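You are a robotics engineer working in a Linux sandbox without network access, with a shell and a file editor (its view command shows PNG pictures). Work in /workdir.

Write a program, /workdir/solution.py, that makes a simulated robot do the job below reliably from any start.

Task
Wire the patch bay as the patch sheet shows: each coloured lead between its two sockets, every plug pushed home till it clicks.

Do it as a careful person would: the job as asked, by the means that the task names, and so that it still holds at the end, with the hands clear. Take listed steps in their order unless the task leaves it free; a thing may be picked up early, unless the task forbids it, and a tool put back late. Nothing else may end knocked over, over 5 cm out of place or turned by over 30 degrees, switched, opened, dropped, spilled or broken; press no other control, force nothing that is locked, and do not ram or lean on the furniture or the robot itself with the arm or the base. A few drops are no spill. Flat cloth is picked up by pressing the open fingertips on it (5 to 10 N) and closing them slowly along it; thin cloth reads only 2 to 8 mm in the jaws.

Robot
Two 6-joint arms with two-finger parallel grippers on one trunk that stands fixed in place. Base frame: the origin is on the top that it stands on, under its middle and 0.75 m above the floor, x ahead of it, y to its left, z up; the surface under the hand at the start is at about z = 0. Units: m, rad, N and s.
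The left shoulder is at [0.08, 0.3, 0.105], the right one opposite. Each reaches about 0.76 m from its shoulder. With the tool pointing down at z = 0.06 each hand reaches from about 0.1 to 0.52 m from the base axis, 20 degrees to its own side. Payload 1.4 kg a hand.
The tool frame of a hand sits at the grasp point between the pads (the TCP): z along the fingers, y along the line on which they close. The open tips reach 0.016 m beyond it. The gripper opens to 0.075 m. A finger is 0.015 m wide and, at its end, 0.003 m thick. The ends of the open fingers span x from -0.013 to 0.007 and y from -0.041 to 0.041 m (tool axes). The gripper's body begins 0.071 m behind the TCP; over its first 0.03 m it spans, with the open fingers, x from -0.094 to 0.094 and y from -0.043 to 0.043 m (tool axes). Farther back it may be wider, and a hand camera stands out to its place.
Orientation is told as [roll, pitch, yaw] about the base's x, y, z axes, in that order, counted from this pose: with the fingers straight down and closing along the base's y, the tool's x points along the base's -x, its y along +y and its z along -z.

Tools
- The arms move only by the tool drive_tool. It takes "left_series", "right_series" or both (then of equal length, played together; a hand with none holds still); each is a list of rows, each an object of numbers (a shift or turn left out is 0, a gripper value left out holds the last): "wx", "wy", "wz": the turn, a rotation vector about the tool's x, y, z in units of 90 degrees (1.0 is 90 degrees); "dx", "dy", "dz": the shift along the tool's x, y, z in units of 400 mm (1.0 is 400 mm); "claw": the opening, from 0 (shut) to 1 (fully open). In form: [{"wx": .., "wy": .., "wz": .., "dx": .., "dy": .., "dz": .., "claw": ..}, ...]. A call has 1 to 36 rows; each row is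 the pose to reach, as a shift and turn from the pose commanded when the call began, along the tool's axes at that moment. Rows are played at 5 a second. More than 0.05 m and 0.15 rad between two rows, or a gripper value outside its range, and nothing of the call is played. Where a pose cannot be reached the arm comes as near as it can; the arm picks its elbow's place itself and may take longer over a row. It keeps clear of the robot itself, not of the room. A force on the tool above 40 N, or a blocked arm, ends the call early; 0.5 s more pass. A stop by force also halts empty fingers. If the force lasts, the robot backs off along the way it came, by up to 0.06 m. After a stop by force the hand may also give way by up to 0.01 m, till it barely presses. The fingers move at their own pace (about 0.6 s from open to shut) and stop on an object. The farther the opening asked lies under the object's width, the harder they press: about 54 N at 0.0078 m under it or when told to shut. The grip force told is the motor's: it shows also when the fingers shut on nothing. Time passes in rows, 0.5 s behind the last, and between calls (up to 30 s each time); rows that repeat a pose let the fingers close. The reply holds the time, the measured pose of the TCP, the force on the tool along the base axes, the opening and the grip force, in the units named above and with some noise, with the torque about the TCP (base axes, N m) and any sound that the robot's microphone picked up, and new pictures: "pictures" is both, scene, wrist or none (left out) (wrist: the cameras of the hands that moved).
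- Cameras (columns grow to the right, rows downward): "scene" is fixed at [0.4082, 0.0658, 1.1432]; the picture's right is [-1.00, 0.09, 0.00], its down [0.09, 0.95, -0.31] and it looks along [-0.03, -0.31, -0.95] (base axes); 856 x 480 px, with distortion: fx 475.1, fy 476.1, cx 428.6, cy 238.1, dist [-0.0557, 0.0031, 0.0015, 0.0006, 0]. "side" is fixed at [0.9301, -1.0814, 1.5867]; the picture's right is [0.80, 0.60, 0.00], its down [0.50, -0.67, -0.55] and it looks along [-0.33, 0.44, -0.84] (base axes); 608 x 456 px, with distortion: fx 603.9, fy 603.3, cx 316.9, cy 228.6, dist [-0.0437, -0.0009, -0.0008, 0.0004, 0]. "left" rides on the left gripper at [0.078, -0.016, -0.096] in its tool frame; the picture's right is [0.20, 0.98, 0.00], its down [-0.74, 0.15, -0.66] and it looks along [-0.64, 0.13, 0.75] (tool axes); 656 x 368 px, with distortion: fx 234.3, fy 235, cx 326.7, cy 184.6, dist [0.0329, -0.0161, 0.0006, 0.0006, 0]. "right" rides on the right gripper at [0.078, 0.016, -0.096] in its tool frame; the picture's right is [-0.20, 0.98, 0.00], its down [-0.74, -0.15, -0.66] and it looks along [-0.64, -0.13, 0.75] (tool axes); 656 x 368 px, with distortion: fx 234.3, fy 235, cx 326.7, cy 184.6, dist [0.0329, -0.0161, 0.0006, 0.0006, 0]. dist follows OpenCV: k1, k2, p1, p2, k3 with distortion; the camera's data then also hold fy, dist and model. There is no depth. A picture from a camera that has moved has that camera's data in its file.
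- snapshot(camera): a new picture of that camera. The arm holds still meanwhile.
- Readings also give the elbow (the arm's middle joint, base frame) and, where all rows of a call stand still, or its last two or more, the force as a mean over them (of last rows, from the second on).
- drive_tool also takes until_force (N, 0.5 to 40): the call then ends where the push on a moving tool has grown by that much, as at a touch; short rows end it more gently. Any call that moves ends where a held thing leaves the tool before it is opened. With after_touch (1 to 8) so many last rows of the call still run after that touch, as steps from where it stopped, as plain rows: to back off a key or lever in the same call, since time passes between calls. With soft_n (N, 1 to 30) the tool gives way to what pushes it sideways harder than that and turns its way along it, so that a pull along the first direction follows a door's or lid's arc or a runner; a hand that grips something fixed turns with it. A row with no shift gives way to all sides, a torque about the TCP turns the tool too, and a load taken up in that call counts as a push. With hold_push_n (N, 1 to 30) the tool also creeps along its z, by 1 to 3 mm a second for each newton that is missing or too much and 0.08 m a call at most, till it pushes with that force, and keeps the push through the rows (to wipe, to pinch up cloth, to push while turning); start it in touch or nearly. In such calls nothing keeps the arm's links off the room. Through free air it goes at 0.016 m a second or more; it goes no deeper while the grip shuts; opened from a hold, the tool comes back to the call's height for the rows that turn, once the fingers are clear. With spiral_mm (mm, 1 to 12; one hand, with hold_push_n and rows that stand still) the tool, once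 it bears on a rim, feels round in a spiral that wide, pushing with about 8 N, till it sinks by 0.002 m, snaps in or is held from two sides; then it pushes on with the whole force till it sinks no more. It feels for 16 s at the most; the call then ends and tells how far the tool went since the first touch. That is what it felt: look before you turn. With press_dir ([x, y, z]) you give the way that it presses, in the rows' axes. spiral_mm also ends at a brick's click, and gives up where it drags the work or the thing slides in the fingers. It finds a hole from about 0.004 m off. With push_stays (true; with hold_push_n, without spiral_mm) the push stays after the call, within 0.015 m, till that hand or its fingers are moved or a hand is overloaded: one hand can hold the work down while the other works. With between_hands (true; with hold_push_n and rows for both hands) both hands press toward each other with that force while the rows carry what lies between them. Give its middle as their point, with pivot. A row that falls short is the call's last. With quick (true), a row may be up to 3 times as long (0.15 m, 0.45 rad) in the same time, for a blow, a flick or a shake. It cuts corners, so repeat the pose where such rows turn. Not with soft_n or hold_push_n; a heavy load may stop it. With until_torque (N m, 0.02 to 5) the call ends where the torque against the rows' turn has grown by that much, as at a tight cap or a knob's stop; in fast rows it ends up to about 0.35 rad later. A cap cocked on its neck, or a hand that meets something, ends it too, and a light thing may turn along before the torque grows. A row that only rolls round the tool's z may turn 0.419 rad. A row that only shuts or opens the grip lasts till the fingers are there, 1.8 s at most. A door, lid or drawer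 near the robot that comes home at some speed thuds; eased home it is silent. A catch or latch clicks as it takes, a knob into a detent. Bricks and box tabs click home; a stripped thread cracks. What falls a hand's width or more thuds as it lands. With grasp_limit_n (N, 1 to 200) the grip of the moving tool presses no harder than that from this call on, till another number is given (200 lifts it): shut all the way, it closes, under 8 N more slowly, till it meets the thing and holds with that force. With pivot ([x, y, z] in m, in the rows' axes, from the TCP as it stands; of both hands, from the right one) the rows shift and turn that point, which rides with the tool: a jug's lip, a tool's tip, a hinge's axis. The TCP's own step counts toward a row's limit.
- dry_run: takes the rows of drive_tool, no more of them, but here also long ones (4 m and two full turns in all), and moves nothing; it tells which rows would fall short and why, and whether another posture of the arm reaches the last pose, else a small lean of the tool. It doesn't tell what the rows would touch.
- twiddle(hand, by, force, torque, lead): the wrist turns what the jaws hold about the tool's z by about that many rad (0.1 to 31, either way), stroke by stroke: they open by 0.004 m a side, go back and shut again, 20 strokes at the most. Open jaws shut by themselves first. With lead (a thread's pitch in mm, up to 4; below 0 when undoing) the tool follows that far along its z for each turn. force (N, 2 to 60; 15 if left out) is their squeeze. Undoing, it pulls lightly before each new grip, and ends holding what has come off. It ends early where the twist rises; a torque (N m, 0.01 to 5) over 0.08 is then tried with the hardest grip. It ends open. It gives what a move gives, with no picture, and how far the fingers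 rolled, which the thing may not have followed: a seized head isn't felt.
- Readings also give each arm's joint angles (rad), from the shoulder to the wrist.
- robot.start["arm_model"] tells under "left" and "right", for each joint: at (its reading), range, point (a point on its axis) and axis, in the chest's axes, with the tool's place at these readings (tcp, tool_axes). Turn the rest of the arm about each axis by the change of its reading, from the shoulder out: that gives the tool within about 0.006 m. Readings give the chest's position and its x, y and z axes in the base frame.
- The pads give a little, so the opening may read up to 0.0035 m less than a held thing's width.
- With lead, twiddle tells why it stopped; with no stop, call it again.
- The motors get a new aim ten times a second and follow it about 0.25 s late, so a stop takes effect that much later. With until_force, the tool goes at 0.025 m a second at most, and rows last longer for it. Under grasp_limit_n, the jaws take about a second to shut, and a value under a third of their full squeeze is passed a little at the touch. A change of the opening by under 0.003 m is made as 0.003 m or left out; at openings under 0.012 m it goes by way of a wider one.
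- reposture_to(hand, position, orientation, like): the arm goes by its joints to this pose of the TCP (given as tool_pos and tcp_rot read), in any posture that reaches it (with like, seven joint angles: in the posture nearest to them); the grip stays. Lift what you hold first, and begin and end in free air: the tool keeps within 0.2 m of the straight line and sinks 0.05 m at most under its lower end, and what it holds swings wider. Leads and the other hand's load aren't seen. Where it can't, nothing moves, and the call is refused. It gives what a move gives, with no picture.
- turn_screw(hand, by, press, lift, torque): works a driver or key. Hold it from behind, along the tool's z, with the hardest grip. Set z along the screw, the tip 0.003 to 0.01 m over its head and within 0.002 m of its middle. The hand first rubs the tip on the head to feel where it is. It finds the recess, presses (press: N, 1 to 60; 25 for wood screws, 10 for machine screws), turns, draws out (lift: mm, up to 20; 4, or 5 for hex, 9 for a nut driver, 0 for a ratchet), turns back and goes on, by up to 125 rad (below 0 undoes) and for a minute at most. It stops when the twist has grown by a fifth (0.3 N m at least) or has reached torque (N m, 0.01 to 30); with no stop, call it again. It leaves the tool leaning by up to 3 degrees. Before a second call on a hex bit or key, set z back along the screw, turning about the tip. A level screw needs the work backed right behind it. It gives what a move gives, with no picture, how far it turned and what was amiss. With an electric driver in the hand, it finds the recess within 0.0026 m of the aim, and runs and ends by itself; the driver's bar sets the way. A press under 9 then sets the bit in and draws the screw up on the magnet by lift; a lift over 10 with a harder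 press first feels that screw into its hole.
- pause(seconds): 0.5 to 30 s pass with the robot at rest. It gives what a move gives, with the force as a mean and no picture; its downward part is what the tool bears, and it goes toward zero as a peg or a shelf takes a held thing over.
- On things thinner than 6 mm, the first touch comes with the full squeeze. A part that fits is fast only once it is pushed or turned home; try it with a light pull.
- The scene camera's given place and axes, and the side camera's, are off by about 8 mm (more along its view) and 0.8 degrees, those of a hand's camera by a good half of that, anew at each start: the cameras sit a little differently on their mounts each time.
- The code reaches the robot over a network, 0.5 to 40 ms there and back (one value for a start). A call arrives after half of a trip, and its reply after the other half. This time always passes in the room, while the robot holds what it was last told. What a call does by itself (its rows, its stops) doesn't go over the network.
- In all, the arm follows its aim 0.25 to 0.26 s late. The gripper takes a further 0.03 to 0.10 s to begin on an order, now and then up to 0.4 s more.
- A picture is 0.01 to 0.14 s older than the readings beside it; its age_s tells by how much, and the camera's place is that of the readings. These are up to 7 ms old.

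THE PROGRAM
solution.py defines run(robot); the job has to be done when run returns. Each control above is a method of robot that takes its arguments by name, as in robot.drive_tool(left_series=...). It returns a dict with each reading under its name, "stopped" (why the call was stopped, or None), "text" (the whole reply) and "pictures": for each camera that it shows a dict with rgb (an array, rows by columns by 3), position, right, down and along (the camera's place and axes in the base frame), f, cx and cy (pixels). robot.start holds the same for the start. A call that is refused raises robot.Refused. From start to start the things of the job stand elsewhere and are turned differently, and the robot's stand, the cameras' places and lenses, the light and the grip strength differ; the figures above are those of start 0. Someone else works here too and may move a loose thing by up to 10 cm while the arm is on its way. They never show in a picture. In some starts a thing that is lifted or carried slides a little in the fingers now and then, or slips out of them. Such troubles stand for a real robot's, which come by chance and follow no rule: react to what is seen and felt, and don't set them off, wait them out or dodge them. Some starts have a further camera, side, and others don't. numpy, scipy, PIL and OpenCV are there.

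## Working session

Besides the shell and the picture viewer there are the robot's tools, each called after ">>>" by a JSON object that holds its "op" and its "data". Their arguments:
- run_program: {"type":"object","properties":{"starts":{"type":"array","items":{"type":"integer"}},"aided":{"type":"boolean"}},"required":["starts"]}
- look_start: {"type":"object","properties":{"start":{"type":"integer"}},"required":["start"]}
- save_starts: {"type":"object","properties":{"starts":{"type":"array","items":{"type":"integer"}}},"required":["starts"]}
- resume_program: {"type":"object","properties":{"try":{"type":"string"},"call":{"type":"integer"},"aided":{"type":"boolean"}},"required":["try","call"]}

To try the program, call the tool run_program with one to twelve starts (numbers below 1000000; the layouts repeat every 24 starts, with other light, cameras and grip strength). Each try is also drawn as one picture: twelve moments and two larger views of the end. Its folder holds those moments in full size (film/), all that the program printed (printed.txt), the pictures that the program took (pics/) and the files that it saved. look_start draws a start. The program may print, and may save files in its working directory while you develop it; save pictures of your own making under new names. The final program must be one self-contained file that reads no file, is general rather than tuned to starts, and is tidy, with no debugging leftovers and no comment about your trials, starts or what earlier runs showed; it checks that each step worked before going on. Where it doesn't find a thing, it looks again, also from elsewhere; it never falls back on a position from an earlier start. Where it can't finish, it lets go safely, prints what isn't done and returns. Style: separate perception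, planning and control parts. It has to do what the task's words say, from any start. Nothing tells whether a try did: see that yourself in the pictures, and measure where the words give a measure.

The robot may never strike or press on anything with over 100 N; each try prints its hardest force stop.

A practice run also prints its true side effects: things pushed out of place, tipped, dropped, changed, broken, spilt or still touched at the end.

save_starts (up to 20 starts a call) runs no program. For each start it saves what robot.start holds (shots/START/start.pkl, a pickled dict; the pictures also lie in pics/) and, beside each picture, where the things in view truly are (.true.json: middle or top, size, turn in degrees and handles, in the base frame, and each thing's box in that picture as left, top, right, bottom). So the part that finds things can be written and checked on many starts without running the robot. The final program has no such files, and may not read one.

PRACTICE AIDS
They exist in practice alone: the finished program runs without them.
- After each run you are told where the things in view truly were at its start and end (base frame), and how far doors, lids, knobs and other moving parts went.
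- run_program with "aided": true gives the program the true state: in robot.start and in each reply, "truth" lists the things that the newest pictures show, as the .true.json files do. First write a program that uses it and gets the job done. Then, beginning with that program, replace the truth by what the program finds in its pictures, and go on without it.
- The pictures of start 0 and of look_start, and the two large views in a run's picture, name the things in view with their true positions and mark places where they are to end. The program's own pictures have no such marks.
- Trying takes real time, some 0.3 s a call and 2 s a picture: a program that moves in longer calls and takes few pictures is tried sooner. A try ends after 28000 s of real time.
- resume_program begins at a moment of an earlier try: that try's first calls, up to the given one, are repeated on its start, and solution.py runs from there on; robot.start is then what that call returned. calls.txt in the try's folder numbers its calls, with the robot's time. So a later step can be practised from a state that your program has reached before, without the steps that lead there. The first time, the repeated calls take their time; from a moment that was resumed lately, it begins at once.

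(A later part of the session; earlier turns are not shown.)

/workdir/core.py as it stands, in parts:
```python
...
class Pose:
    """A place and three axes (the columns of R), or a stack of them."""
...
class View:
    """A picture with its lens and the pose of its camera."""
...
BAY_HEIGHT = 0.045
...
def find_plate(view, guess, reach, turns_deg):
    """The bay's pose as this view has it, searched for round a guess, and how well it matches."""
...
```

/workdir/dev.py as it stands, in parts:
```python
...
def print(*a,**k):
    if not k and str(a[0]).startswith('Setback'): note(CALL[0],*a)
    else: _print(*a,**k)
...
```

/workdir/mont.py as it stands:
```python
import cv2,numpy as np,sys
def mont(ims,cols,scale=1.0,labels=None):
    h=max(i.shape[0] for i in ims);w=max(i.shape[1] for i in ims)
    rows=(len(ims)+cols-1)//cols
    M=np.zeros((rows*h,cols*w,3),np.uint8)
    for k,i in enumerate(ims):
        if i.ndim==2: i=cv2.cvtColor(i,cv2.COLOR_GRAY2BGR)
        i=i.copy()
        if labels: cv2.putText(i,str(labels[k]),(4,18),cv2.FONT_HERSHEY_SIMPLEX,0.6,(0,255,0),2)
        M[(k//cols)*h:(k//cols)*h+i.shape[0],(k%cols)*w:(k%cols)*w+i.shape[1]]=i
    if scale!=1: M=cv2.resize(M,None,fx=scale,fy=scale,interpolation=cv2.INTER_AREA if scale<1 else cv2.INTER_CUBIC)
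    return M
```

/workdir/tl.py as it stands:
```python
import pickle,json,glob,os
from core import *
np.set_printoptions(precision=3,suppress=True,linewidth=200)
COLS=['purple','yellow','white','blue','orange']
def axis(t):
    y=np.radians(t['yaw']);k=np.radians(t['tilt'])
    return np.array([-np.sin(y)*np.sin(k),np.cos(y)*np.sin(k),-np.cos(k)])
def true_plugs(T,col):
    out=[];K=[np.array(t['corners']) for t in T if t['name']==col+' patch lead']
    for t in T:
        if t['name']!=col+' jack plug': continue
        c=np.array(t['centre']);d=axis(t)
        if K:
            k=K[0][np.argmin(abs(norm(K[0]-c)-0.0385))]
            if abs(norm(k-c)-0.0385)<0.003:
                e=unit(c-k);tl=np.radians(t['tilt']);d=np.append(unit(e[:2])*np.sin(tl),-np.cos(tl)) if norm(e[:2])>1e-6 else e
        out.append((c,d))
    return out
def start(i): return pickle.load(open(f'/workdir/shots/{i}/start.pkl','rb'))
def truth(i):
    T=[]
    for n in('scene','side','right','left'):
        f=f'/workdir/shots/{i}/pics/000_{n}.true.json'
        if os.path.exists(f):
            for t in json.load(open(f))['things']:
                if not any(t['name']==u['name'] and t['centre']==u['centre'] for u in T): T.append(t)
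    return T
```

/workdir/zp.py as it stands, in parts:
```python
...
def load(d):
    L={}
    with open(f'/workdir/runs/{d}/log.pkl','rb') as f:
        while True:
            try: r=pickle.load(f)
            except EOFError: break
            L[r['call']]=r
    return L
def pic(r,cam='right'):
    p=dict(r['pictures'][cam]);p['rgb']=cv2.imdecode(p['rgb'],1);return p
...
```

>>> {"op": "run_program", "data": {"starts": [1008,1009,1010,1011,1012,1013,1014,1016,1017,1018,1019,1020], "aided": true}}

```text
start 1008: the program ran to its end; ended at 11 s after 7 calls; force stops 0; side effects: none; picture: runs/045_start1008/film.png
truly, at the start (base frame, m): purple patch lead middle [0.471, -0.582, 0.0]; purple jack plug middle [0.386, -0.638, 0.007], turned 109.0 degrees; purple jack plug middle [0.37, -0.593, 0.007], turned 109.0 degrees; yellow patch lead middle [0.346, -0.536, 0.004]; yellow jack plug middle [0.245, -0.524, 0.007], turned 69.0 degrees; yellow jack plug middle [0.262, -0.479, 0.007], turned 70.0 degrees; white patch lead middle [0.282, -0.039, 0.004]; white jack plug middle [0.205, -0.106, 0.007], turned 118.0 degrees; white jack plug middle [0.183, -0.064, 0.007], turned 118.0 degrees; blue patch lead middle [0.397, 0.014, 0.004]; blue jack plug middle [0.295, 0.008, 0.007], turned 80.0 degrees; blue jack plug middle [0.304, 0.055, 0.007], turned 79.0 degrees; orange patch lead middle [0.285, 0.09, 0.004]; orange jack plug middle [0.183, 0.075, 0.007], turned 83.0 degrees; orange jack plug middle [0.189, 0.122, 0.007], turned 83.0 degrees; patch sheet middle [0.11, -0.58, 0.107], turned 89.0 degrees
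truly, at the end (base frame, m): purple patch lead middle [0.471, -0.582, 0.0]; purple jack plug middle [0.386, -0.638, 0.007], turned 109.0 degrees; purple jack plug middle [0.37, -0.593, 0.007], turned 109.0 degrees; yellow patch lead middle [0.346, -0.536, 0.004]; yellow jack plug middle [0.245, -0.524, 0.007], turned 69.0 degrees; yellow jack plug middle [0.262, -0.479, 0.007], turned 70.0 degrees; white patch lead middle [0.282, -0.039, 0.004]; white jack plug middle [0.205, -0.106, 0.007], turned 118.0 degrees; white jack plug middle [0.183, -0.064, 0.007], turned 118.0 degrees; blue patch lead middle [0.397, 0.014, 0.004]; blue jack plug middle [0.295, 0.008, 0.007], turned 80.0 degrees; blue jack plug middle [0.304, 0.055, 0.007], turned 79.0 degrees; orange patch lead middle [0.285, 0.09, 0.004]; orange jack plug middle [0.183, 0.075, 0.007], turned 83.0 degrees; orange jack plug middle [0.189, 0.122, 0.007], turned 83.0 degrees; burnt valve middle [0.2, 0.48, 0.044], turned 90.0 degrees
TROUBLE 7 the patch bay was not found
cpu 2

start 1009: the program ran to its end; ended at 689 s after 466 calls; force stops 0; side effects: none; picture: runs/045_start1009/film.png
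truly, at the start (base frame, m): purple patch lead middle [0.362, -0.632, 0.004]; purple jack plug middle [0.261, -0.62, 0.007], turned 69.0 degrees; purple jack plug middle [0.278, -0.575, 0.007], turned 70.0 degrees; yellow patch lead middle [0.37, -0.487, 0.004]; yellow jack plug middle [0.271, -0.512, 0.007], turned 91.0 degrees; yellow jack plug middle [0.271, -0.464, 0.007], turned 91.0 degrees; white patch lead middle [0.248, -0.136, 0.005]; white jack plug middle [0.145, -0.153, 0.007], turned 74.0 degrees; white jack plug middle [0.158, -0.107, 0.007], turned 74.0 degrees; blue patch lead middle [0.333, -0.076, 0.004]; blue jack plug middle [0.239, -0.035, 0.007], turned 52.0 degrees; blue jack plug middle [0.269, 0.003, 0.007], turned 52.0 degrees; orange patch lead middle [0.306, 0.097, 0.004]; orange jack plug middle [0.204, 0.092, 0.007], turned 79.0 degrees; orange jack plug middle [0.213, 0.139, 0.007], turned 79.0 degrees; burnt valve middle [0.2, 0.48, 0.044], turned 90.0 degrees
truly, at the end (base frame, m): purple patch lead middle [0.304, -0.213, 0.15]; purple jack plug middle [0.271, -0.226, 0.054], turned 43.0 degrees; purple jack plug middle [0.309, -0.183, 0.054], turned 52.0 degrees; yellow patch lead middle [0.297, -0.383, 0.152]; yellow jack plug middle [0.271, -0.398, 0.054], turned 36.0 degrees; yellow jack plug middle [0.309, -0.355, 0.054], turned 18.0 degrees; white patch lead middle [0.317, -0.204, 0.142]; white jack plug middle [0.271, -0.182, 0.054], turned 10.0 degrees; white jack plug middle [0.309, -0.225, 0.054], turned 16.0 degrees; blue patch lead middle [0.297, -0.36, 0.146]; blue jack plug middle [0.271, -0.312, 0.054], turned 42.0 degrees; blue jack plug middle [0.309, -0.397, 0.054], turned 18.0 degrees; orange patch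 lead middle [0.296, -0.265, 0.152]; orange jack plug middle [0.271, -0.269, 0.054], turned 64.0 degrees; orange jack plug middle [0.309, -0.268, 0.054], turned 52.0 degrees; burnt valve middle [0.2, 0.48, 0.044], turned 90.0 degrees
bbl 96 ; bye 180 ; bor 259 ; bwh 388 ; bpu 477 ; ppu 495 ; swh 534 ; sor 573 ; sbl 598 ; sye 659 ; pbl 676 ; left []
cpu 35

start 1010: the program ran to its end; ended at 1092 s after 626 calls; force stops 0; side effects: none; picture: runs/045_start1010/film.png
truly, at the start (base frame, m): purple patch lead middle [0.359, -0.622, 0.004]; purple jack plug middle [0.257, -0.633, 0.007], turned 83.0 degrees; purple jack plug middle [0.264, -0.585, 0.007], turned 83.0 degrees; yellow patch lead middle [0.321, -0.505, 0.004]; yellow jack plug middle [0.222, -0.528, 0.007], turned 90.0 degrees; yellow jack plug middle [0.223, -0.48, 0.007], turned 90.0 degrees; white patch lead middle [0.474, -0.066, 0.0]; white jack plug middle [0.373, -0.08, 0.007], turned 85.0 degrees; white jack plug middle [0.378, -0.032, 0.007], turned 85.0 degrees; blue patch lead middle [0.467, 0.006, 0.0]; blue jack plug middle [0.368, 0.028, 0.007], turned 64.0 degrees; blue jack plug middle [0.389, 0.071, 0.007], turned 64.0 degrees; orange patch lead middle [0.356, 0.11, 0.004]; orange jack plug middle [0.252, 0.116, 0.007], turned 67.0 degrees; orange jack plug middle [0.271, 0.161, 0.007], turned 67.0 degrees; burnt valve middle [0.2, 0.48, 0.044], turned 90.0 degrees
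truly, at the end (base frame, m): purple patch lead middle [0.295, -0.213, 0.152]; purple jack plug middle [0.271, -0.226, 0.054], turned 58.0 degrees; purple jack plug middle [0.309, -0.183, 0.054], turned 53.0 degrees; yellow patch lead middle [0.268, -0.356, 0.115]; yellow jack plug middle [0.209, -0.405, 0.019], turned -32.0 degrees; yellow jack plug middle [0.309, -0.354, 0.057], turned 32.0 degrees; white patch lead middle [0.288, -0.084, 0.012]; white jack plug middle [0.216, -0.023, 0.008], turned 28.0 degrees; white jack plug middle [0.206, -0.079, 0.007], turned 114.0 degrees; blue patch lead middle [0.308, -0.369, 0.139]; blue jack plug middle [0.272, -0.311, 0.067], turned 15.0 degrees; blue jack plug middle [0.309, -0.397, 0.054], turned 22.0 degrees; orange patch lead middle [0.308, -0.263, 0.148]; orange jack plug middle [0.271, -0.269, 0.054], turned 60.0 degrees; orange jack plug middle [0.309, -0.268, 0.054], turned 39.0 degrees; burnt valve middle [0.2, 0.48, 0.044], turned 90.0 degrees
 bye 172 ; bor 258 ; 195 Setback: the white lead would not stand on the bay ; bwh 336 ; 251 Setback: the white lead would not stand on the bay ; bwh 473 ; 286 Setback: the white lead would not stand on the bay ; bwh 548 ; 342 Setback: the white lead would not stand on the bay ; bwh 667 ; 394 Setback: the white lead would not stand on the bay ; bwh 763 ; bpu 842 ; ppu 863 ; sor 901 ; sbl 930 ; 523 Setback: the yellow plug could not be taken out of its socket ; sye 955 ; 542 Setback: the yellow plug could not be taken out of its socket ; sye 984 ; 558 Setback: the yellow plug could not be taken out of its socket ; sye 1006 ; 576 Setback: the yellow plug could not be taken out of its socket ; sye 1030 ; 595 Setback: the yellow plug could not be taken out of its socket ; sye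 1055 ; 616 Setback: the yellow plug could not be taken out of its socket ; sye 1083 ; left ['yellow', 'blue', 'white']
cpu 57

start 1011: the program ran to its end; ended at 670 s after 439 calls; force stops 0; side effects: none; picture: runs/045_start1011/film.png
truly, at the start (base frame, m): purple patch lead middle [0.356, -0.571, 0.004]; purple jack plug middle [0.274, -0.632, 0.007], turned 113.0 degrees; purple jack plug middle [0.255, -0.588, 0.007], turned 113.0 degrees; yellow patch lead middle [0.376, -0.507, 0.004]; yellow jack plug middle [0.277, -0.53, 0.007], turned 90.0 degrees; yellow jack plug middle [0.277, -0.482, 0.007], turned 90.0 degrees; white patch lead middle [0.388, -0.021, 0.004]; white jack plug middle [0.311, -0.088, 0.007], turned 119.0 degrees; white jack plug middle [0.294, -0.056, 0.007], turned 125.0 degrees; blue patch lead middle [0.242, -0.037, 0.004]; blue jack plug middle [0.176, -0.114, 0.007], turned 126.0 degrees; blue jack plug middle [0.149, -0.075, 0.007], turned 125.0 degrees; orange patch lead middle [0.391, 0.172, 0.004]; orange jack plug middle [0.311, 0.109, 0.007], turned 115.0 degrees; orange jack plug middle [0.291, 0.153, 0.007], turned 115.0 degrees; burnt valve middle [0.2, 0.48, 0.044], turned 90.0 degrees
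truly, at the end (base frame, m): purple patch lead middle [0.3, -0.21, 0.151]; purple jack plug middle [0.271, -0.226, 0.054], turned 48.0 degrees; purple jack plug middle [0.309, -0.183, 0.054], turned 37.0 degrees; yellow patch lead middle [0.3, -0.366, 0.14]; yellow jack plug middle [0.271, -0.398, 0.054], turned 37.0 degrees; yellow jack plug middle [0.309, -0.355, 0.054], turned 20.0 degrees; white patch lead middle [0.3, -0.202, 0.15]; white jack plug middle [0.271, -0.183, 0.054], turned 21.0 degrees; white jack plug middle [0.309, -0.225, 0.054], turned 54.0 degrees; blue patch lead middle [0.296, -0.36, 0.143]; blue jack plug middle [0.271, -0.311, 0.054], turned 35.0 degrees; blue jack plug middle [0.309, -0.397, 0.054], turned 23.0 degrees; orange patch lead middle [0.296, -0.265, 0.152]; orange jack plug middle [0.271, -0.269, 0.054], turned 63.0 degrees; orange jack plug middle [0.309, -0.268, 0.054], turned 42.0 degrees; burnt valve middle [0.2, 0.48, 0.044], turned 90.0 degrees
bbl 97 ; bye 188 ; bor 284 ; bwh 380 ; bpu 476 ; ppu 495 ; swh 541 ; sor 579 ; sbl 604 ; sye 639 ; pbl 659 ; left []
cpu 32

start 1012: the program ran to its end; ended at 801 s after 522 calls; force stops 2, the hardest at 46 N; side effects: none; picture: runs/045_start1012/film.png
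truly, at the start (base frame, m): purple patch lead middle [0.463, -0.58, 0.002]; purple jack plug middle [0.369, -0.619, 0.007], turned 99.0 degrees; purple jack plug middle [0.361, -0.571, 0.007], turned 99.0 degrees; yellow patch lead middle [0.42, -0.49, 0.004]; yellow jack plug middle [0.323, -0.523, 0.007], turned 95.0 degrees; yellow jack plug middle [0.319, -0.475, 0.007], turned 95.0 degrees; white patch lead middle [0.246, -0.036, 0.009]; white jack plug middle [0.175, -0.109, 0.007], turned 122.0 degrees; white jack plug middle [0.15, -0.068, 0.007], turned 122.0 degrees; blue patch lead middle [0.386, -0.038, 0.004]; blue jack plug middle [0.288, -0.011, 0.007], turned 61.0 degrees; blue jack plug middle [0.311, 0.031, 0.007], turned 61.0 degrees; orange patch lead middle [0.423, 0.121, 0.004]; orange jack plug middle [0.327, 0.087, 0.007], turned 96.0 degrees; orange jack plug middle [0.322, 0.134, 0.007], turned 96.0 degrees; patch sheet middle [0.096, -0.593, 0.107], turned 95.0 degrees
truly, at the end (base frame, m): purple patch lead middle [0.3, -0.21, 0.151]; purple jack plug middle [0.271, -0.226, 0.054], turned 43.0 degrees; purple jack plug middle [0.309, -0.183, 0.054], turned 46.0 degrees; yellow patch lead middle [0.273, -0.386, 0.14]; yellow jack plug middle [0.231, -0.374, 0.038], turned 20.0 degrees; yellow jack plug middle [0.309, -0.355, 0.054], turned 15.0 degrees; white patch lead middle [0.298, -0.193, 0.145]; white jack plug middle [0.271, -0.183, 0.054], turned 22.0 degrees; white jack plug middle [0.309, -0.225, 0.054], turned 43.0 degrees; blue patch lead middle [0.263, -0.378, 0.121]; blue jack plug middle [0.271, -0.312, 0.066], turned -37.0 degrees; blue jack plug middle [0.309, -0.397, 0.054], turned 29.0 degrees; orange patch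 lead middle [0.296, -0.265, 0.152]; orange jack plug middle [0.271, -0.269, 0.054], turned 71.0 degrees; orange jack plug middle [0.309, -0.268, 0.054], turned 44.0 degrees; burnt valve middle [0.2, 0.48, 0.044], turned 90.0 degrees
bbl 96 ; sbl 137 ; bye 221 ; bor 302 ; bwh 423 ; bpu 506 ; ppu 526 ; swh 572 ; sor 610 ; sbl 637 ; 423 Setback: the yellow plug would not go into its socket ; sye 653 ; 445 take_upright stopped in row 6 : the force on the tool passed its limit at 43 N (the ; 446 Setback: the yellow plug could not be taken out of its socket ; rye 690 ; 460 take_upright stopped in row 6 : the force on the tool passed its limit at 46 N (the ; 461 Setback: the yellow plug could not be taken out of its socket ; rye 714 ; 476 Setback: the yellow plug could not be taken out of its socket ; rye 735 ; 491 Setback: the yellow plug could not be taken out of its socket ; rye 758 ; 512 Setback: the yellow plug could not be taken out of its socket ; rye 789 ; left ['yellow', 'blue']
cpu 42

start 1013: the program ran to its end; ended at 814 s after 518 calls; force stops 0; side effects: none; picture: runs/045_start1013/film.png
truly, at the start (base frame, m): purple patch lead middle [0.329, -0.576, 0.004]; purple jack plug middle [0.242, -0.63, 0.007], turned 108.0 degrees; purple jack plug middle [0.227, -0.585, 0.007], turned 108.0 degrees; yellow patch lead middle [0.282, -0.45, 0.005]; yellow jack plug middle [0.191, -0.489, 0.007], turned 105.0 degrees; yellow jack plug middle [0.179, -0.443, 0.007], turned 105.0 degrees; white patch lead middle [0.268, -0.108, 0.004]; white jack plug middle [0.166, -0.084, 0.007], turned 57.0 degrees; white jack plug middle [0.193, -0.044, 0.007], turned 57.0 degrees; blue patch lead middle [0.346, 0.04, 0.004]; blue jack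 plug middle [0.245, 0.027, 0.007], turned 84.0 degrees; blue jack plug middle [0.25, 0.075, 0.007], turned 84.0 degrees; orange patch lead middle [0.45, 0.084, 0.003]; orange jack plug middle [0.35, 0.098, 0.007], turned 69.0 degrees; orange jack plug middle [0.367, 0.143, 0.007], turned 69.0 degrees; burnt valve middle [0.2, 0.48, 0.044], turned 90.0 degrees
truly, at the end (base frame, m): purple patch lead middle [0.302, -0.212, 0.15]; purple jack plug middle [0.271, -0.226, 0.054], turned 44.0 degrees; purple jack plug middle [0.309, -0.183, 0.054], turned 50.0 degrees; yellow patch lead middle [0.292, -0.393, 0.15]; yellow jack plug middle [0.271, -0.397, 0.054], turned 40.0 degrees; yellow jack plug middle [0.309, -0.355, 0.054], turned 35.0 degrees; white patch lead middle [0.293, -0.229, 0.129]; white jack plug middle [0.271, -0.182, 0.054], turned 15.0 degrees; white jack plug middle [0.309, -0.225, 0.054], turned 52.0 degrees; blue patch lead middle [0.294, -0.362, 0.146]; blue jack plug middle [0.271, -0.312, 0.054], turned 43.0 degrees; blue jack plug middle [0.309, -0.397, 0.054], turned 19.0 degrees; orange patch lead middle [0.303, -0.269, 0.151]; orange jack plug middle [0.271, -0.269, 0.054], turned 60.0 degrees; orange jack plug middle [0.309, -0.268, 0.054], turned 62.0 degrees; burnt valve middle [0.2, 0.48, 0.044], turned 90.0 degrees
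bbl 106 ; bye 196 ; bor 284 ; 264 Setback: the white lead would not stand on the bay ; bwh 440 ; bwh 525 ; bpu 606 ; ppu 625 ; swh 667 ; sor 706 ; sbl 744 ; sye 782 ; pbl 801 ; left []
cpu 41

start 1014: the program ran to its end; ended at 645 s after 440 calls; force stops 0; side effects: none; picture: runs/045_start1014/film.png
truly, at the start (base frame, m): purple patch lead middle [0.472, -0.614, 0.0]; purple jack plug middle [0.37, -0.615, 0.007], turned 77.0 degrees; purple jack plug middle [0.381, -0.568, 0.007], turned 77.0 degrees; yellow patch lead middle [0.28, -0.46, 0.004]; yellow jack plug middle [0.184, -0.493, 0.007], turned 96.0 degrees; yellow jack plug middle [0.179, -0.446, 0.007], turned 96.0 degrees; white patch lead middle [0.283, -0.069, 0.004]; white jack plug middle [0.188, -0.105, 0.007], turned 98.0 degrees; white jack plug middle [0.181, -0.058, 0.007], turned 98.0 degrees; blue patch lead middle [0.335, 0.035, 0.004]; blue jack plug middle [0.244, -0.01, 0.007], turned 102.0 degrees; blue jack plug middle [0.234, 0.037, 0.007], turned 102.0 degrees; orange patch lead middle [0.439, 0.111, 0.004]; orange jack plug middle [0.34, 0.086, 0.007], turned 90.0 degrees; orange jack plug middle [0.34, 0.134, 0.007], turned 90.0 degrees; patch sheet middle [0.047, -0.565, 0.107], turned 89.0 degrees
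truly, at the end (base frame, m): purple patch lead middle [0.3, -0.209, 0.151]; purple jack plug middle [0.271, -0.226, 0.054], turned 50.0 degrees; purple jack plug middle [0.309, -0.183, 0.054], turned 51.0 degrees; yellow patch lead middle [0.297, -0.368, 0.142]; yellow jack plug middle [0.271, -0.398, 0.054], turned 35.0 degrees; yellow jack plug middle [0.309, -0.355, 0.054], turned 15.0 degrees; white patch lead middle [0.3, -0.202, 0.15]; white jack plug middle [0.271, -0.183, 0.054], turned 17.0 degrees; white jack plug middle [0.309, -0.225, 0.054], turned 49.0 degrees; blue patch lead middle [0.292, -0.364, 0.143]; blue jack plug middle [0.271, -0.311, 0.054], turned 47.0 degrees; blue jack plug middle [0.309, -0.397, 0.054], turned 31.0 degrees; orange patch lead middle [0.296, -0.265, 0.152]; orange jack plug middle [0.271, -0.269, 0.054], turned 62.0 degrees; orange jack plug middle [0.309, -0.268, 0.054], turned 39.0 degrees; thumb nut middle [0.248, 0.604, 0.134], turned 90.0 degrees
bbl 97 ; bye 188 ; bor 275 ; bwh 346 ; bpu 439 ; ppu 458 ; swh 499 ; sor 538 ; sbl 568 ; sye 616 ; pbl 634 ; left []
cpu 32

start 1016: the program ran to its end; ended at 1080 s after 636 calls; force stops 3, the hardest at 40 N; side effects: none; picture: runs/045_start1016/film.png
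truly, at the start (base frame, m): purple patch lead middle [0.423, -0.526, 0.004]; purple jack plug middle [0.334, -0.576, 0.007], turned 106.0 degrees; purple jack plug middle [0.321, -0.53, 0.007], turned 106.0 degrees; yellow patch lead middle [0.382, -0.435, 0.004]; yellow jack plug middle [0.286, -0.469, 0.007], turned 96.0 degrees; yellow jack plug middle [0.281, -0.421, 0.007], turned 96.0 degrees; white patch lead middle [0.275, -0.068, 0.004]; white jack plug middle [0.175, -0.087, 0.007], turned 88.0 degrees; white jack plug middle [0.177, -0.04, 0.007], turned 88.0 degrees; blue patch lead middle [0.367, 0.101, 0.004]; blue jack plug middle [0.281, 0.046, 0.007], turned 108.0 degrees; blue jack plug middle [0.266, 0.092, 0.007], turned 108.0 degrees; orange patch lead middle [0.381, 0.198, 0.004]; orange jack plug middle [0.287, 0.159, 0.007], turned 99.0 degrees; orange jack plug middle [0.279, 0.207, 0.007], turned 99.0 degrees; patch sheet middle [0.102, -0.546, 0.107], turned 89.0 degrees
truly, at the end (base frame, m): purple patch lead middle [0.3, -0.159, 0.152]; purple jack plug middle [0.271, -0.175, 0.054], turned 44.0 degrees; purple jack plug middle [0.309, -0.133, 0.054], turned 37.0 degrees; yellow patch lead middle [0.3, -0.308, 0.157]; yellow jack plug middle [0.27, -0.305, 0.066], turned 44.0 degrees; yellow jack plug middle [0.309, -0.304, 0.054], turned 35.0 degrees; white patch lead middle [0.381, 0.084, 0.004]; white jack plug middle [0.323, 0.013, 0.007], turned 92.0 degrees; white jack plug middle [0.303, 0.061, 0.007], turned 168.0 degrees; blue patch lead middle [0.303, -0.352, 0.157]; blue jack plug middle [0.271, -0.348, 0.067], turned 42.0 degrees; blue jack plug middle [0.309, -0.347, 0.054], turned 33.0 degrees; orange patch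 lead middle [0.273, -0.22, 0.07]; orange jack plug middle [0.225, -0.195, 0.024], turned 133.0 degrees; orange jack plug middle [0.309, -0.219, 0.054], turned 44.0 degrees; burnt valve middle [0.2, 0.53, 0.044], turned 90.0 degrees
would not stand on the bay ; bwh 530 ; 341 Setback: the white lead would not stand on the bay ; bwh 606 ; 422 Setback: the white lead would not stand on the bay ; bwh 762 ; bpu 853 ; ppu 871 ; 500 draw_out stopped in row 3 : the force on the tool passed its limit at 40 N (the ; 500 Setback: the orange plug slipped from the fingers ; sor 889 ; 510 draw_out stopped in row 2 : the force on the tool passed its limit at 40 N (the ; 510 Setback: the orange plug slipped from the fingers ; sor 906 ; 522 Setback: the orange plug would not come out ; sor 926 ; 533 Setback: the orange plug slipped from the fingers ; sor 941 ; 544 Setback: the orange plug slipped from the fingers ; sor 955 ; 560 take_upright stopped in row 1 : the force on the tool passed its limit at 40 N (the ; sor 1031 ; 627 Setback: one of the orange plugs would not go home ; por 1070 ; left ['yellow', 'orange', 'blue', 'white']
cpu 62

start 1017: the program ran to its end; ended at 660 s after 421 calls; force stops 0; side effects: none; picture: runs/045_start1017/film.png
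truly, at the start (base frame, m): purple patch lead middle [0.414, -0.637, 0.004]; purple jack plug middle [0.312, -0.631, 0.007], turned 73.0 degrees; purple jack plug middle [0.326, -0.585, 0.007], turned 73.0 degrees; yellow patch lead middle [0.399, -0.537, 0.004]; yellow jack plug middle [0.297, -0.536, 0.007], turned 76.0 degrees; yellow jack plug middle [0.309, -0.489, 0.007], turned 76.0 degrees; white patch lead middle [0.243, -0.118, 0.004]; white jack plug middle [0.146, -0.148, 0.007], turned 94.0 degrees; white jack plug middle [0.143, -0.1, 0.007], turned 94.0 degrees; blue patch lead middle [0.245, 0.027, 0.004]; blue jack plug middle [0.145, 0.007, 0.007], turned 88.0 degrees; blue jack plug middle [0.147, 0.055, 0.007], turned 88.0 degrees; orange patch lead middle [0.319, 0.161, 0.004]; orange jack plug middle [0.218, 0.148, 0.007], turned 84.0 degrees; orange jack plug middle [0.223, 0.196, 0.007], turned 84.0 degrees; patch sheet middle [0.075, -0.59, 0.107], turned 75.0 degrees
truly, at the end (base frame, m): purple patch lead middle [0.3, -0.209, 0.151]; purple jack plug middle [0.271, -0.226, 0.054], turned 43.0 degrees; purple jack plug middle [0.309, -0.183, 0.054], turned 40.0 degrees; yellow patch lead middle [0.297, -0.384, 0.151]; yellow jack plug middle [0.271, -0.398, 0.054], turned 30.0 degrees; yellow jack plug middle [0.309, -0.355, 0.054], turned 14.0 degrees; white patch lead middle [0.301, -0.202, 0.15]; white jack plug middle [0.271, -0.183, 0.055], turned 20.0 degrees; white jack plug middle [0.309, -0.225, 0.054], turned 41.0 degrees; blue patch lead middle [0.298, -0.362, 0.145]; blue jack plug middle [0.271, -0.312, 0.054], turned 39.0 degrees; blue jack plug middle [0.309, -0.397, 0.054], turned 19.0 degrees; orange patch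 lead middle [0.297, -0.266, 0.152]; orange jack plug middle [0.271, -0.269, 0.054], turned 62.0 degrees; orange jack plug middle [0.309, -0.268, 0.054], turned 37.0 degrees; burnt valve middle [0.2, 0.48, 0.044], turned 90.0 degrees
bbl 104 ; bye 188 ; bor 285 ; bwh 370 ; bpu 463 ; ppu 482 ; swh 526 ; sor 564 ; sbl 592 ; sye 630 ; pbl 649 ; left []
cpu 29

start 1018: the program ran to its end; ended at 642 s after 416 calls; force stops 0; side effects: none; picture: runs/045_start1018/film.png
truly, at the start (base frame, m): purple patch lead middle [0.383, -0.62, 0.004]; purple jack plug middle [0.281, -0.622, 0.007], turned 77.0 degrees; purple jack plug middle [0.291, -0.575, 0.007], turned 78.0 degrees; yellow patch lead middle [0.384, -0.521, 0.004]; yellow jack plug middle [0.283, -0.522, 0.007], turned 77.0 degrees; yellow jack plug middle [0.293, -0.476, 0.007], turned 77.0 degrees; white patch lead middle [0.287, -0.116, 0.004]; white jack plug middle [0.186, -0.129, 0.007], turned 85.0 degrees; white jack plug middle [0.191, -0.082, 0.007], turned 84.0 degrees; blue patch lead middle [0.328, 0.054, 0.004]; blue jack plug middle [0.232, 0.022, 0.007], turned 95.0 degrees; blue jack plug middle [0.228, 0.07, 0.007], turned 95.0 degrees; orange patch lead middle [0.383, 0.215, 0.004]; orange jack plug middle [0.311, 0.144, 0.007], turned 121.0 degrees; orange jack plug middle [0.286, 0.185, 0.007], turned 121.0 degrees; burnt valve middle [0.2, 0.48, 0.044], turned 90.0 degrees
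truly, at the end (base frame, m): purple patch lead middle [0.299, -0.207, 0.152]; purple jack plug middle [0.271, -0.226, 0.054], turned 45.0 degrees; purple jack plug middle [0.309, -0.183, 0.054], turned 53.0 degrees; yellow patch lead middle [0.298, -0.383, 0.151]; yellow jack plug middle [0.271, -0.398, 0.054], turned 32.0 degrees; yellow jack plug middle [0.309, -0.355, 0.054], turned 35.0 degrees; white patch lead middle [0.273, -0.232, 0.112]; white jack plug middle [0.271, -0.183, 0.054], turned 21.0 degrees; white jack plug middle [0.309, -0.226, 0.054], turned 43.0 degrees; blue patch lead middle [0.298, -0.358, 0.146]; blue jack plug middle [0.271, -0.312, 0.054], turned 55.0 degrees; blue jack plug middle [0.309, -0.397, 0.054], turned 25.0 degrees; orange patch lead middle [0.296, -0.266, 0.152]; orange jack plug middle [0.271, -0.269, 0.054], turned 58.0 degrees; orange jack plug middle [0.309, -0.268, 0.054], turned 38.0 degrees; burnt valve middle [0.2, 0.48, 0.044], turned 90.0 degrees
bbl 100 ; bye 183 ; bor 272 ; bwh 342 ; pwh 361 ; bpu 448 ; ppu 469 ; swh 511 ; sor 549 ; sbl 574 ; sye 614 ; pbl 631 ; left []
cpu 30

start 1019: the program ran to its end; ended at 646 s after 412 calls; force stops 0; side effects: none; picture: runs/045_start1019/film.png
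truly, at the start (base frame, m): purple patch lead middle [0.384, -0.579, 0.004]; purple jack plug middle [0.291, -0.619, 0.007], turned 100.0 degrees; purple jack plug middle [0.282, -0.572, 0.007], turned 100.0 degrees; yellow patch lead middle [0.371, -0.48, 0.004]; yellow jack plug middle [0.276, -0.518, 0.007], turned 98.0 degrees; yellow jack plug middle [0.269, -0.47, 0.007], turned 98.0 degrees; white patch lead middle [0.384, -0.075, 0.004]; white jack plug middle [0.282, -0.079, 0.007], turned 79.0 degrees; white jack plug middle [0.291, -0.032, 0.007], turned 79.0 degrees; blue patch lead middle [0.24, -0.056, 0.009]; blue jack plug middle [0.144, -0.031, 0.007], turned 64.0 degrees; blue jack plug middle [0.165, 0.012, 0.007], turned 64.0 degrees; orange patch lead middle [0.413, 0.056, 0.004]; orange jack plug middle [0.315, 0.028, 0.007], turned 93.0 degrees; orange jack plug middle [0.313, 0.076, 0.007], turned 93.0 degrees; valve holder middle [0.2, 0.48, 0.012], turned 90.0 degrees
truly, at the end (base frame, m): purple patch lead middle [0.299, -0.209, 0.151]; purple jack plug middle [0.271, -0.226, 0.054], turned 45.0 degrees; purple jack plug middle [0.309, -0.183, 0.054], turned 45.0 degrees; yellow patch lead middle [0.302, -0.386, 0.15]; yellow jack plug middle [0.271, -0.398, 0.054], turned 30.0 degrees; yellow jack plug middle [0.309, -0.355, 0.054], turned 21.0 degrees; white patch lead middle [0.3, -0.203, 0.15]; white jack plug middle [0.271, -0.183, 0.054], turned 16.0 degrees; white jack plug middle [0.309, -0.225, 0.054], turned 43.0 degrees; blue patch lead middle [0.287, -0.378, 0.13]; blue jack plug middle [0.271, -0.312, 0.054], turned 51.0 degrees; blue jack plug middle [0.309, -0.397, 0.054], turned 34.0 degrees; orange patch lead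 middle [0.297, -0.266, 0.152]; orange jack plug middle [0.271, -0.269, 0.054], turned 64.0 degrees; orange jack plug middle [0.309, -0.268, 0.054], turned 39.0 degrees; valve holder middle [0.2, 0.48, 0.012], turned 90.0 degrees
bbl 105 ; bye 194 ; bor 286 ; bwh 368 ; bpu 451 ; ppu 470 ; swh 508 ; sor 547 ; sbl 574 ; sye 616 ; pbl 634 ; left []
cpu 29

start 1020: the program ran to its end; ended at 665 s after 424 calls; force stops 0; side effects: none; picture: runs/045_start1020/film.png
truly, at the start (base frame, m): purple patch lead middle [0.389, -0.561, 0.004]; purple jack plug middle [0.31, -0.624, 0.007], turned 115.0 degrees; purple jack plug middle [0.289, -0.581, 0.007], turned 115.0 degrees; yellow patch lead middle [0.324, -0.503, 0.004]; yellow jack plug middle [0.222, -0.513, 0.007], turned 82.0 degrees; yellow jack plug middle [0.229, -0.465, 0.007], turned 82.0 degrees; white patch lead middle [0.278, -0.114, 0.005]; white jack plug middle [0.179, -0.09, 0.007], turned 64.0 degrees; white jack plug middle [0.2, -0.047, 0.007], turned 63.0 degrees; blue patch lead middle [0.387, 0.049, 0.004]; blue jack plug middle [0.291, 0.015, 0.007], turned 95.0 degrees; blue jack plug middle [0.286, 0.062, 0.007], turned 96.0 degrees; orange patch lead middle [0.322, 0.191, 0.004]; orange jack plug middle [0.248, 0.12, 0.007], turned 121.0 degrees; orange jack plug middle [0.224, 0.161, 0.007], turned 121.0 degrees; burnt valve middle [0.2, 0.48, 0.044], turned 90.0 degrees
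truly, at the end (base frame, m): purple patch lead middle [0.3, -0.209, 0.151]; purple jack plug middle [0.271, -0.226, 0.054], turned 46.0 degrees; purple jack plug middle [0.309, -0.183, 0.054], turned 50.0 degrees; yellow patch lead middle [0.298, -0.383, 0.151]; yellow jack plug middle [0.271, -0.397, 0.054], turned 39.0 degrees; yellow jack plug middle [0.309, -0.355, 0.054], turned 32.0 degrees; white patch lead middle [0.301, -0.201, 0.15]; white jack plug middle [0.271, -0.183, 0.054], turned 21.0 degrees; white jack plug middle [0.309, -0.225, 0.054], turned 48.0 degrees; blue patch lead middle [0.299, -0.359, 0.145]; blue jack plug middle [0.271, -0.312, 0.054], turned 37.0 degrees; blue jack plug middle [0.309, -0.397, 0.054], turned 30.0 degrees; orange patch lead middle [0.296, -0.265, 0.152]; orange jack plug middle [0.271, -0.269, 0.054], turned 66.0 degrees; orange jack plug middle [0.309, -0.268, 0.054], turned 41.0 degrees; burnt valve middle [0.2, 0.48, 0.044], turned 90.0 degrees
bbl 112 ; bye 198 ; bor 288 ; bwh 396 ; bpu 473 ; ppu 493 ; swh 534 ; sor 572 ; sbl 598 ; sye 635 ; pbl 653 ; left []
cpu 32
```

```bash
cd /workdir && cat src/20_bay.py && ls runs/045_start1008 runs/045_start1008/pics && cat runs/045_start1008/trace.txt; cat pv.py; cat tt.sh; cat zp.py
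```

```text
# =============================================================================
# Perception: the bay
# =============================================================================

BAY_HEIGHT = 0.045
BAY_HALF = np.array([0.050, 0.1335])
BAY_FOOT = 0.014
SOCKETS = np.array([[(row - 0.5) * 0.038, (column - 2.5) * 0.043, 0.0]
                    for row in range(2) for column in range(6)])


def plate_look(points):
    """Rough brightness of the bay's top at points in its own frame, without the lettering."""
    x, y = points[..., 0], points[..., 1]
    look = np.where(x < -0.0325, 1.25, np.where((x > 0.033) & (x < 0.048), 0.3, 1.0))
    radius = norm(points[..., None, :] - SOCKETS).min(axis=-1)
    look = look * np.interp(radius * 1000, [3.2, 3.6, 4.4, 4.8, 8.7, 9.3], [0, 0.9, 0.9, 0, 0, 1])
    return np.where((abs(x) < BAY_HALF[0]) & (abs(y) < BAY_HALF[1]), look, 0.0).astype(np.float32)


def local_contrast(image, valid, fine, coarse):
    """Band-pass with its amplitude evened out, so that shade and glare count little."""
    def blur(values, sigma):
        return cv2.GaussianBlur(values * valid, (0, 0), sigma) / (cv2.GaussianBlur(valid, (0, 0), sigma) + 1e-3)
    band = blur(image, fine) - blur(image, coarse)
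    return band / np.sqrt(blur(band * band, coarse) + 0.005) * valid


def find_plate(view, guess, reach, turns_deg):
    """The bay's pose as this view has it, searched for round a guess, and how well it matches."""
    cell = 0.0015
    half = BAY_HALF + 0.012
    look = plate_look(plane_grid(*half, cell))
    look = local_contrast(look, np.ones_like(look), 1.0, 5.0)
    grid = plane_grid(*(half + reach), cell)
    best = (-1.0, guess)
    for angle in np.radians(turns_deg):
        pose = Pose(guess.p, turn([0, 0, angle]) @ guess.R)
        pixels = view.project(pose.to_world(grid))
        seen = local_contrast(sample_image(view.grey, pixels), np.floor(sample_image(view.open, pixels) + 1e-3), 1.0, 5.0)
        score, cells = peak_of(cv2.matchTemplate(seen, look, cv2.TM_CCORR) / np.sum(look * look))
        if score > best[0]:
            best = (score, Pose(pose.to_world(np.append(cells * cell, 0)), pose.R))
    return best[1], best[0]


def spot_sockets(view, bay, reach, which=range(len(SOCKETS))):
    """Numbers and pixels of the empty sockets that show within reach of where they are expected."""
    cell, half = 0.0004, 0.0116
    look = cv2.GaussianBlur(plate_look(plane_grid(half, half, cell) + SOCKETS[2]), (0, 0), 1.3)
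    grid = plane_grid(half + reach, half + reach, cell)
    numbers, pixels = [], []
    for number in which:
        patch = view.sample(view.grey, bay.to_world(grid + SOCKETS[number]))
        score, cells = peak_of(cv2.matchTemplate(patch, look, cv2.TM_CCOEFF_NORMED))
        place = SOCKETS[number] + np.append(cells * cell, 0)
        disc = bay.to_world(plane_grid(0.009, 0.009, 0.003) + place)
        if score > 0.6 and np.abs(cells).max() * cell < reach - cell and view.sample(view.open, disc).min() > 0.9:
            numbers.append(number)
            pixels.append(view.project(bay.to_world(place)))
    return np.array(numbers, int), np.array(pixels).reshape(-1, 2)


def fit_camera(view, points, pixels, slack, turn_slack):
    """The camera pose near the view's own that brings the points to the pixels, and their errors."""
    scale = np.repeat([slack, turn_slack], 3)

    def errors(step):
        return view.project(points, view.pose.nudged(step * scale)) - pixels
    step = least_squares(lambda s: np.append(errors(s) / 0.3, s), np.zeros(6), loss="soft_l1").x
    return view.pose.nudged(step * scale), norm(errors(step))


def survey_sockets(view, bay):
    """Numbers and pixels of the sockets in a view whose pose may be off by centimetres."""
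    seen, score = find_plate(view, bay, 0.04, [-3, 0, 3])
    told = view.pose
    view.pose = bay @ seen.inverse() @ told
    for reach in (0.008, 0.004, 0.002):
        numbers, pixels = spot_sockets(view, bay, reach)
        if len(numbers) < 4:
            break
        view.pose, errors = fit_camera(view, bay.to_world(SOCKETS[numbers]), pixels, 0.01, 0.05)
        numbers, pixels = numbers[errors < 0.6], pixels[errors < 0.6]
    view.pose = told
    return (numbers, pixels) if score > 0.2 and len(numbers) >= 5 else None


def fix_view(view, bay, empty):
    """Correct the pose of a hand camera, and of its tool, by the empty sockets. Gives those that were seen."""
    reckoned, seen = view.pose, ([], [])
    for reach in (0.007, 0.003):
        numbers, pixels = spot_sockets(view, bay, reach, empty)
        view.pose = reckoned
        while len(numbers):
            pose, errors = fit_camera(view, bay.to_world(SOCKETS[numbers]), pixels, 0.002, 0.005)
            if errors.max() < 0.9 and (len(numbers) > 1 or norm(pose.p - reckoned.p) < 0.0025):
                view.pose, seen = pose, (numbers, pixels)
                break
            numbers, pixels = np.delete(numbers, errors.argmax()), np.delete(pixels, errors.argmax(), axis=0)
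    view.tool = view.pose @ reckoned.inverse() @ view.tool
    return seen


runs/045_start1008:
calls.txt
film
film.png
log.pkl
pics
printed.txt
solution.py
trace.txt

runs/045_start1008/pics:
000_left.json
000_left.png
000_right.json
000_right.png
000_scene.json
000_scene.png
000_side.json
000_side.png
003_scene.json
003_scene.png
005_scene.json
005_scene.png
007_scene.json
007_scene.png
1 survey t=2 p=[354 408 185] 0/9/0 e=[1 1 -2] w=75.0 
2 survey t=3 p=[313 -627 130] 0/5/-1 e=[-2 -0 2] w=75.0 
3 snapshot {'camera': 'scene'}
4 survey.find_bay t=7 p=[337 -2 187] 0/17/2 e=[-0 -1 -1] w=75.0 
5 snapshot {'camera': 'scene'}
6 survey.find_bay t=11 p=[336 -549 189] 0/15/-0 e=[-1 1 -1] w=75.0 
7 snapshot {'camera': 'scene'}
## TROUBLE 7 the patch bay was not found
# pv.py run:call,call,... [run:call,...]  -> v/a.png, wrist pictures turned upright and brightened
from zp import *
ims=[];lab=[];crop='full' not in sys.argv
for a in sys.argv[1:]:
    if ':' not in a: continue
    d,ks=a.split(':');L=load(d)
    for k in map(int,ks.split(',')):
        while "right" not in L.get(k,{}).get("pictures",{}): k-=1
        r=L[k];cam='right' if 'right' in r['pictures'] else list(r['pictures'])[0]
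        im=pic(r,cam)['rgb'][...,::-1]
        if cam=='right':
            im=im[::-1,::-1]
            if crop: im=im[40:,150:550]
        ims.append((255*(im/255.)**0.6).astype(np.uint8));lab.append(f'{d[9:]}:{k}')
cv2.imwrite('v/a.png',mont(ims,min(len(ims),4 if crop else 2),1,lab))
python3 tr.py $1 $2 $3 "${4:-.}" | sed 's/err \[[^]]*\] tip \[[^]]*\] [0-9]*deg;*//g; s/standing_plugs/sp/; s/lying_plugs/lp/; s/  */ /g' | cut -c1-${5:-150}
import sys,pickle
from tl import *
from mont import mont
def load(d):
    L={}
    with open(f'/workdir/runs/{d}/log.pkl','rb') as f:
        while True:
            try: r=pickle.load(f)
            except EOFError: break
            L[r['call']]=r
    return L
def pic(r,cam='right'):
    p=dict(r['pictures'][cam]);p['rgb']=cv2.imdecode(p['rgb'],1);return p
def armof(L,k,arm0=None):
    arm=arm0 or Arm(L[0],'right');arm.offsets,arm.mount,arm.shift=L[k]['cal'];return arm
def wview(L,k,arm=None):
    arm=armof(L,k,arm);r=L[k];v=View(pic(r));v.told=v.pose;v.angles=np.array(r['right_joint angles'])[JOINTS]
    v.pose=arm.true_camera(v.angles,v.told);v.tool=v.reckoned=arm.correction(v.angles)@Pose(r['right_tool_pos'],Rotation.from_euler('xyz',r['right_tcp_rot']).as_matrix()@FINGERS_DOWN);return v
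def draw(v,P,im,s=1):
    for p in P:
        eye=v.pose.p-p.middle;n=unit(np.cross(p.axis,eye))
        for a,b,r in ((SHOULDER,SHAFT,BARREL_RADIUS),(SHAFT,TIP,SHAFT_RADIUS)):
            q=v.project(np.array([p.at(a)+r*n,p.at(b)+r*n,p.at(b)-r*n,p.at(a)-r*n]));cv2.polylines(im,[np.round(((q+0.5)*s-0.5)*16).astype(np.int32)],True,(0,255,0),1,cv2.LINE_AA,4)
```

```bash
cd /workdir && cat > t54.py <<'E'
from zp import *
L=load('045_start1008')
ims=[]
for k in (0,3,5,7):
    v=View(pic(L[k],'scene'));g=Pose([0.3,-0.3,BAY_HEIGHT])
    b,s=find_plate(v,g,0.25,range(-30,31,3));print(k,b.p,s)
    ims.append(v.rgb[...,::-1])
cv2.imwrite('v/a.png',mont(ims,2,1,list('0357')))
E
python3 t54.py
```

```text
0 [ 0.302 -0.289  0.045] 0.4329146444797516
3 [ 0.302 -0.289  0.045] 0.4332733154296875
5 [ 0.302 -0.289  0.045] 0.42836734652519226
7 [ 0.302 -0.289  0.045] 0.4311847686767578
```

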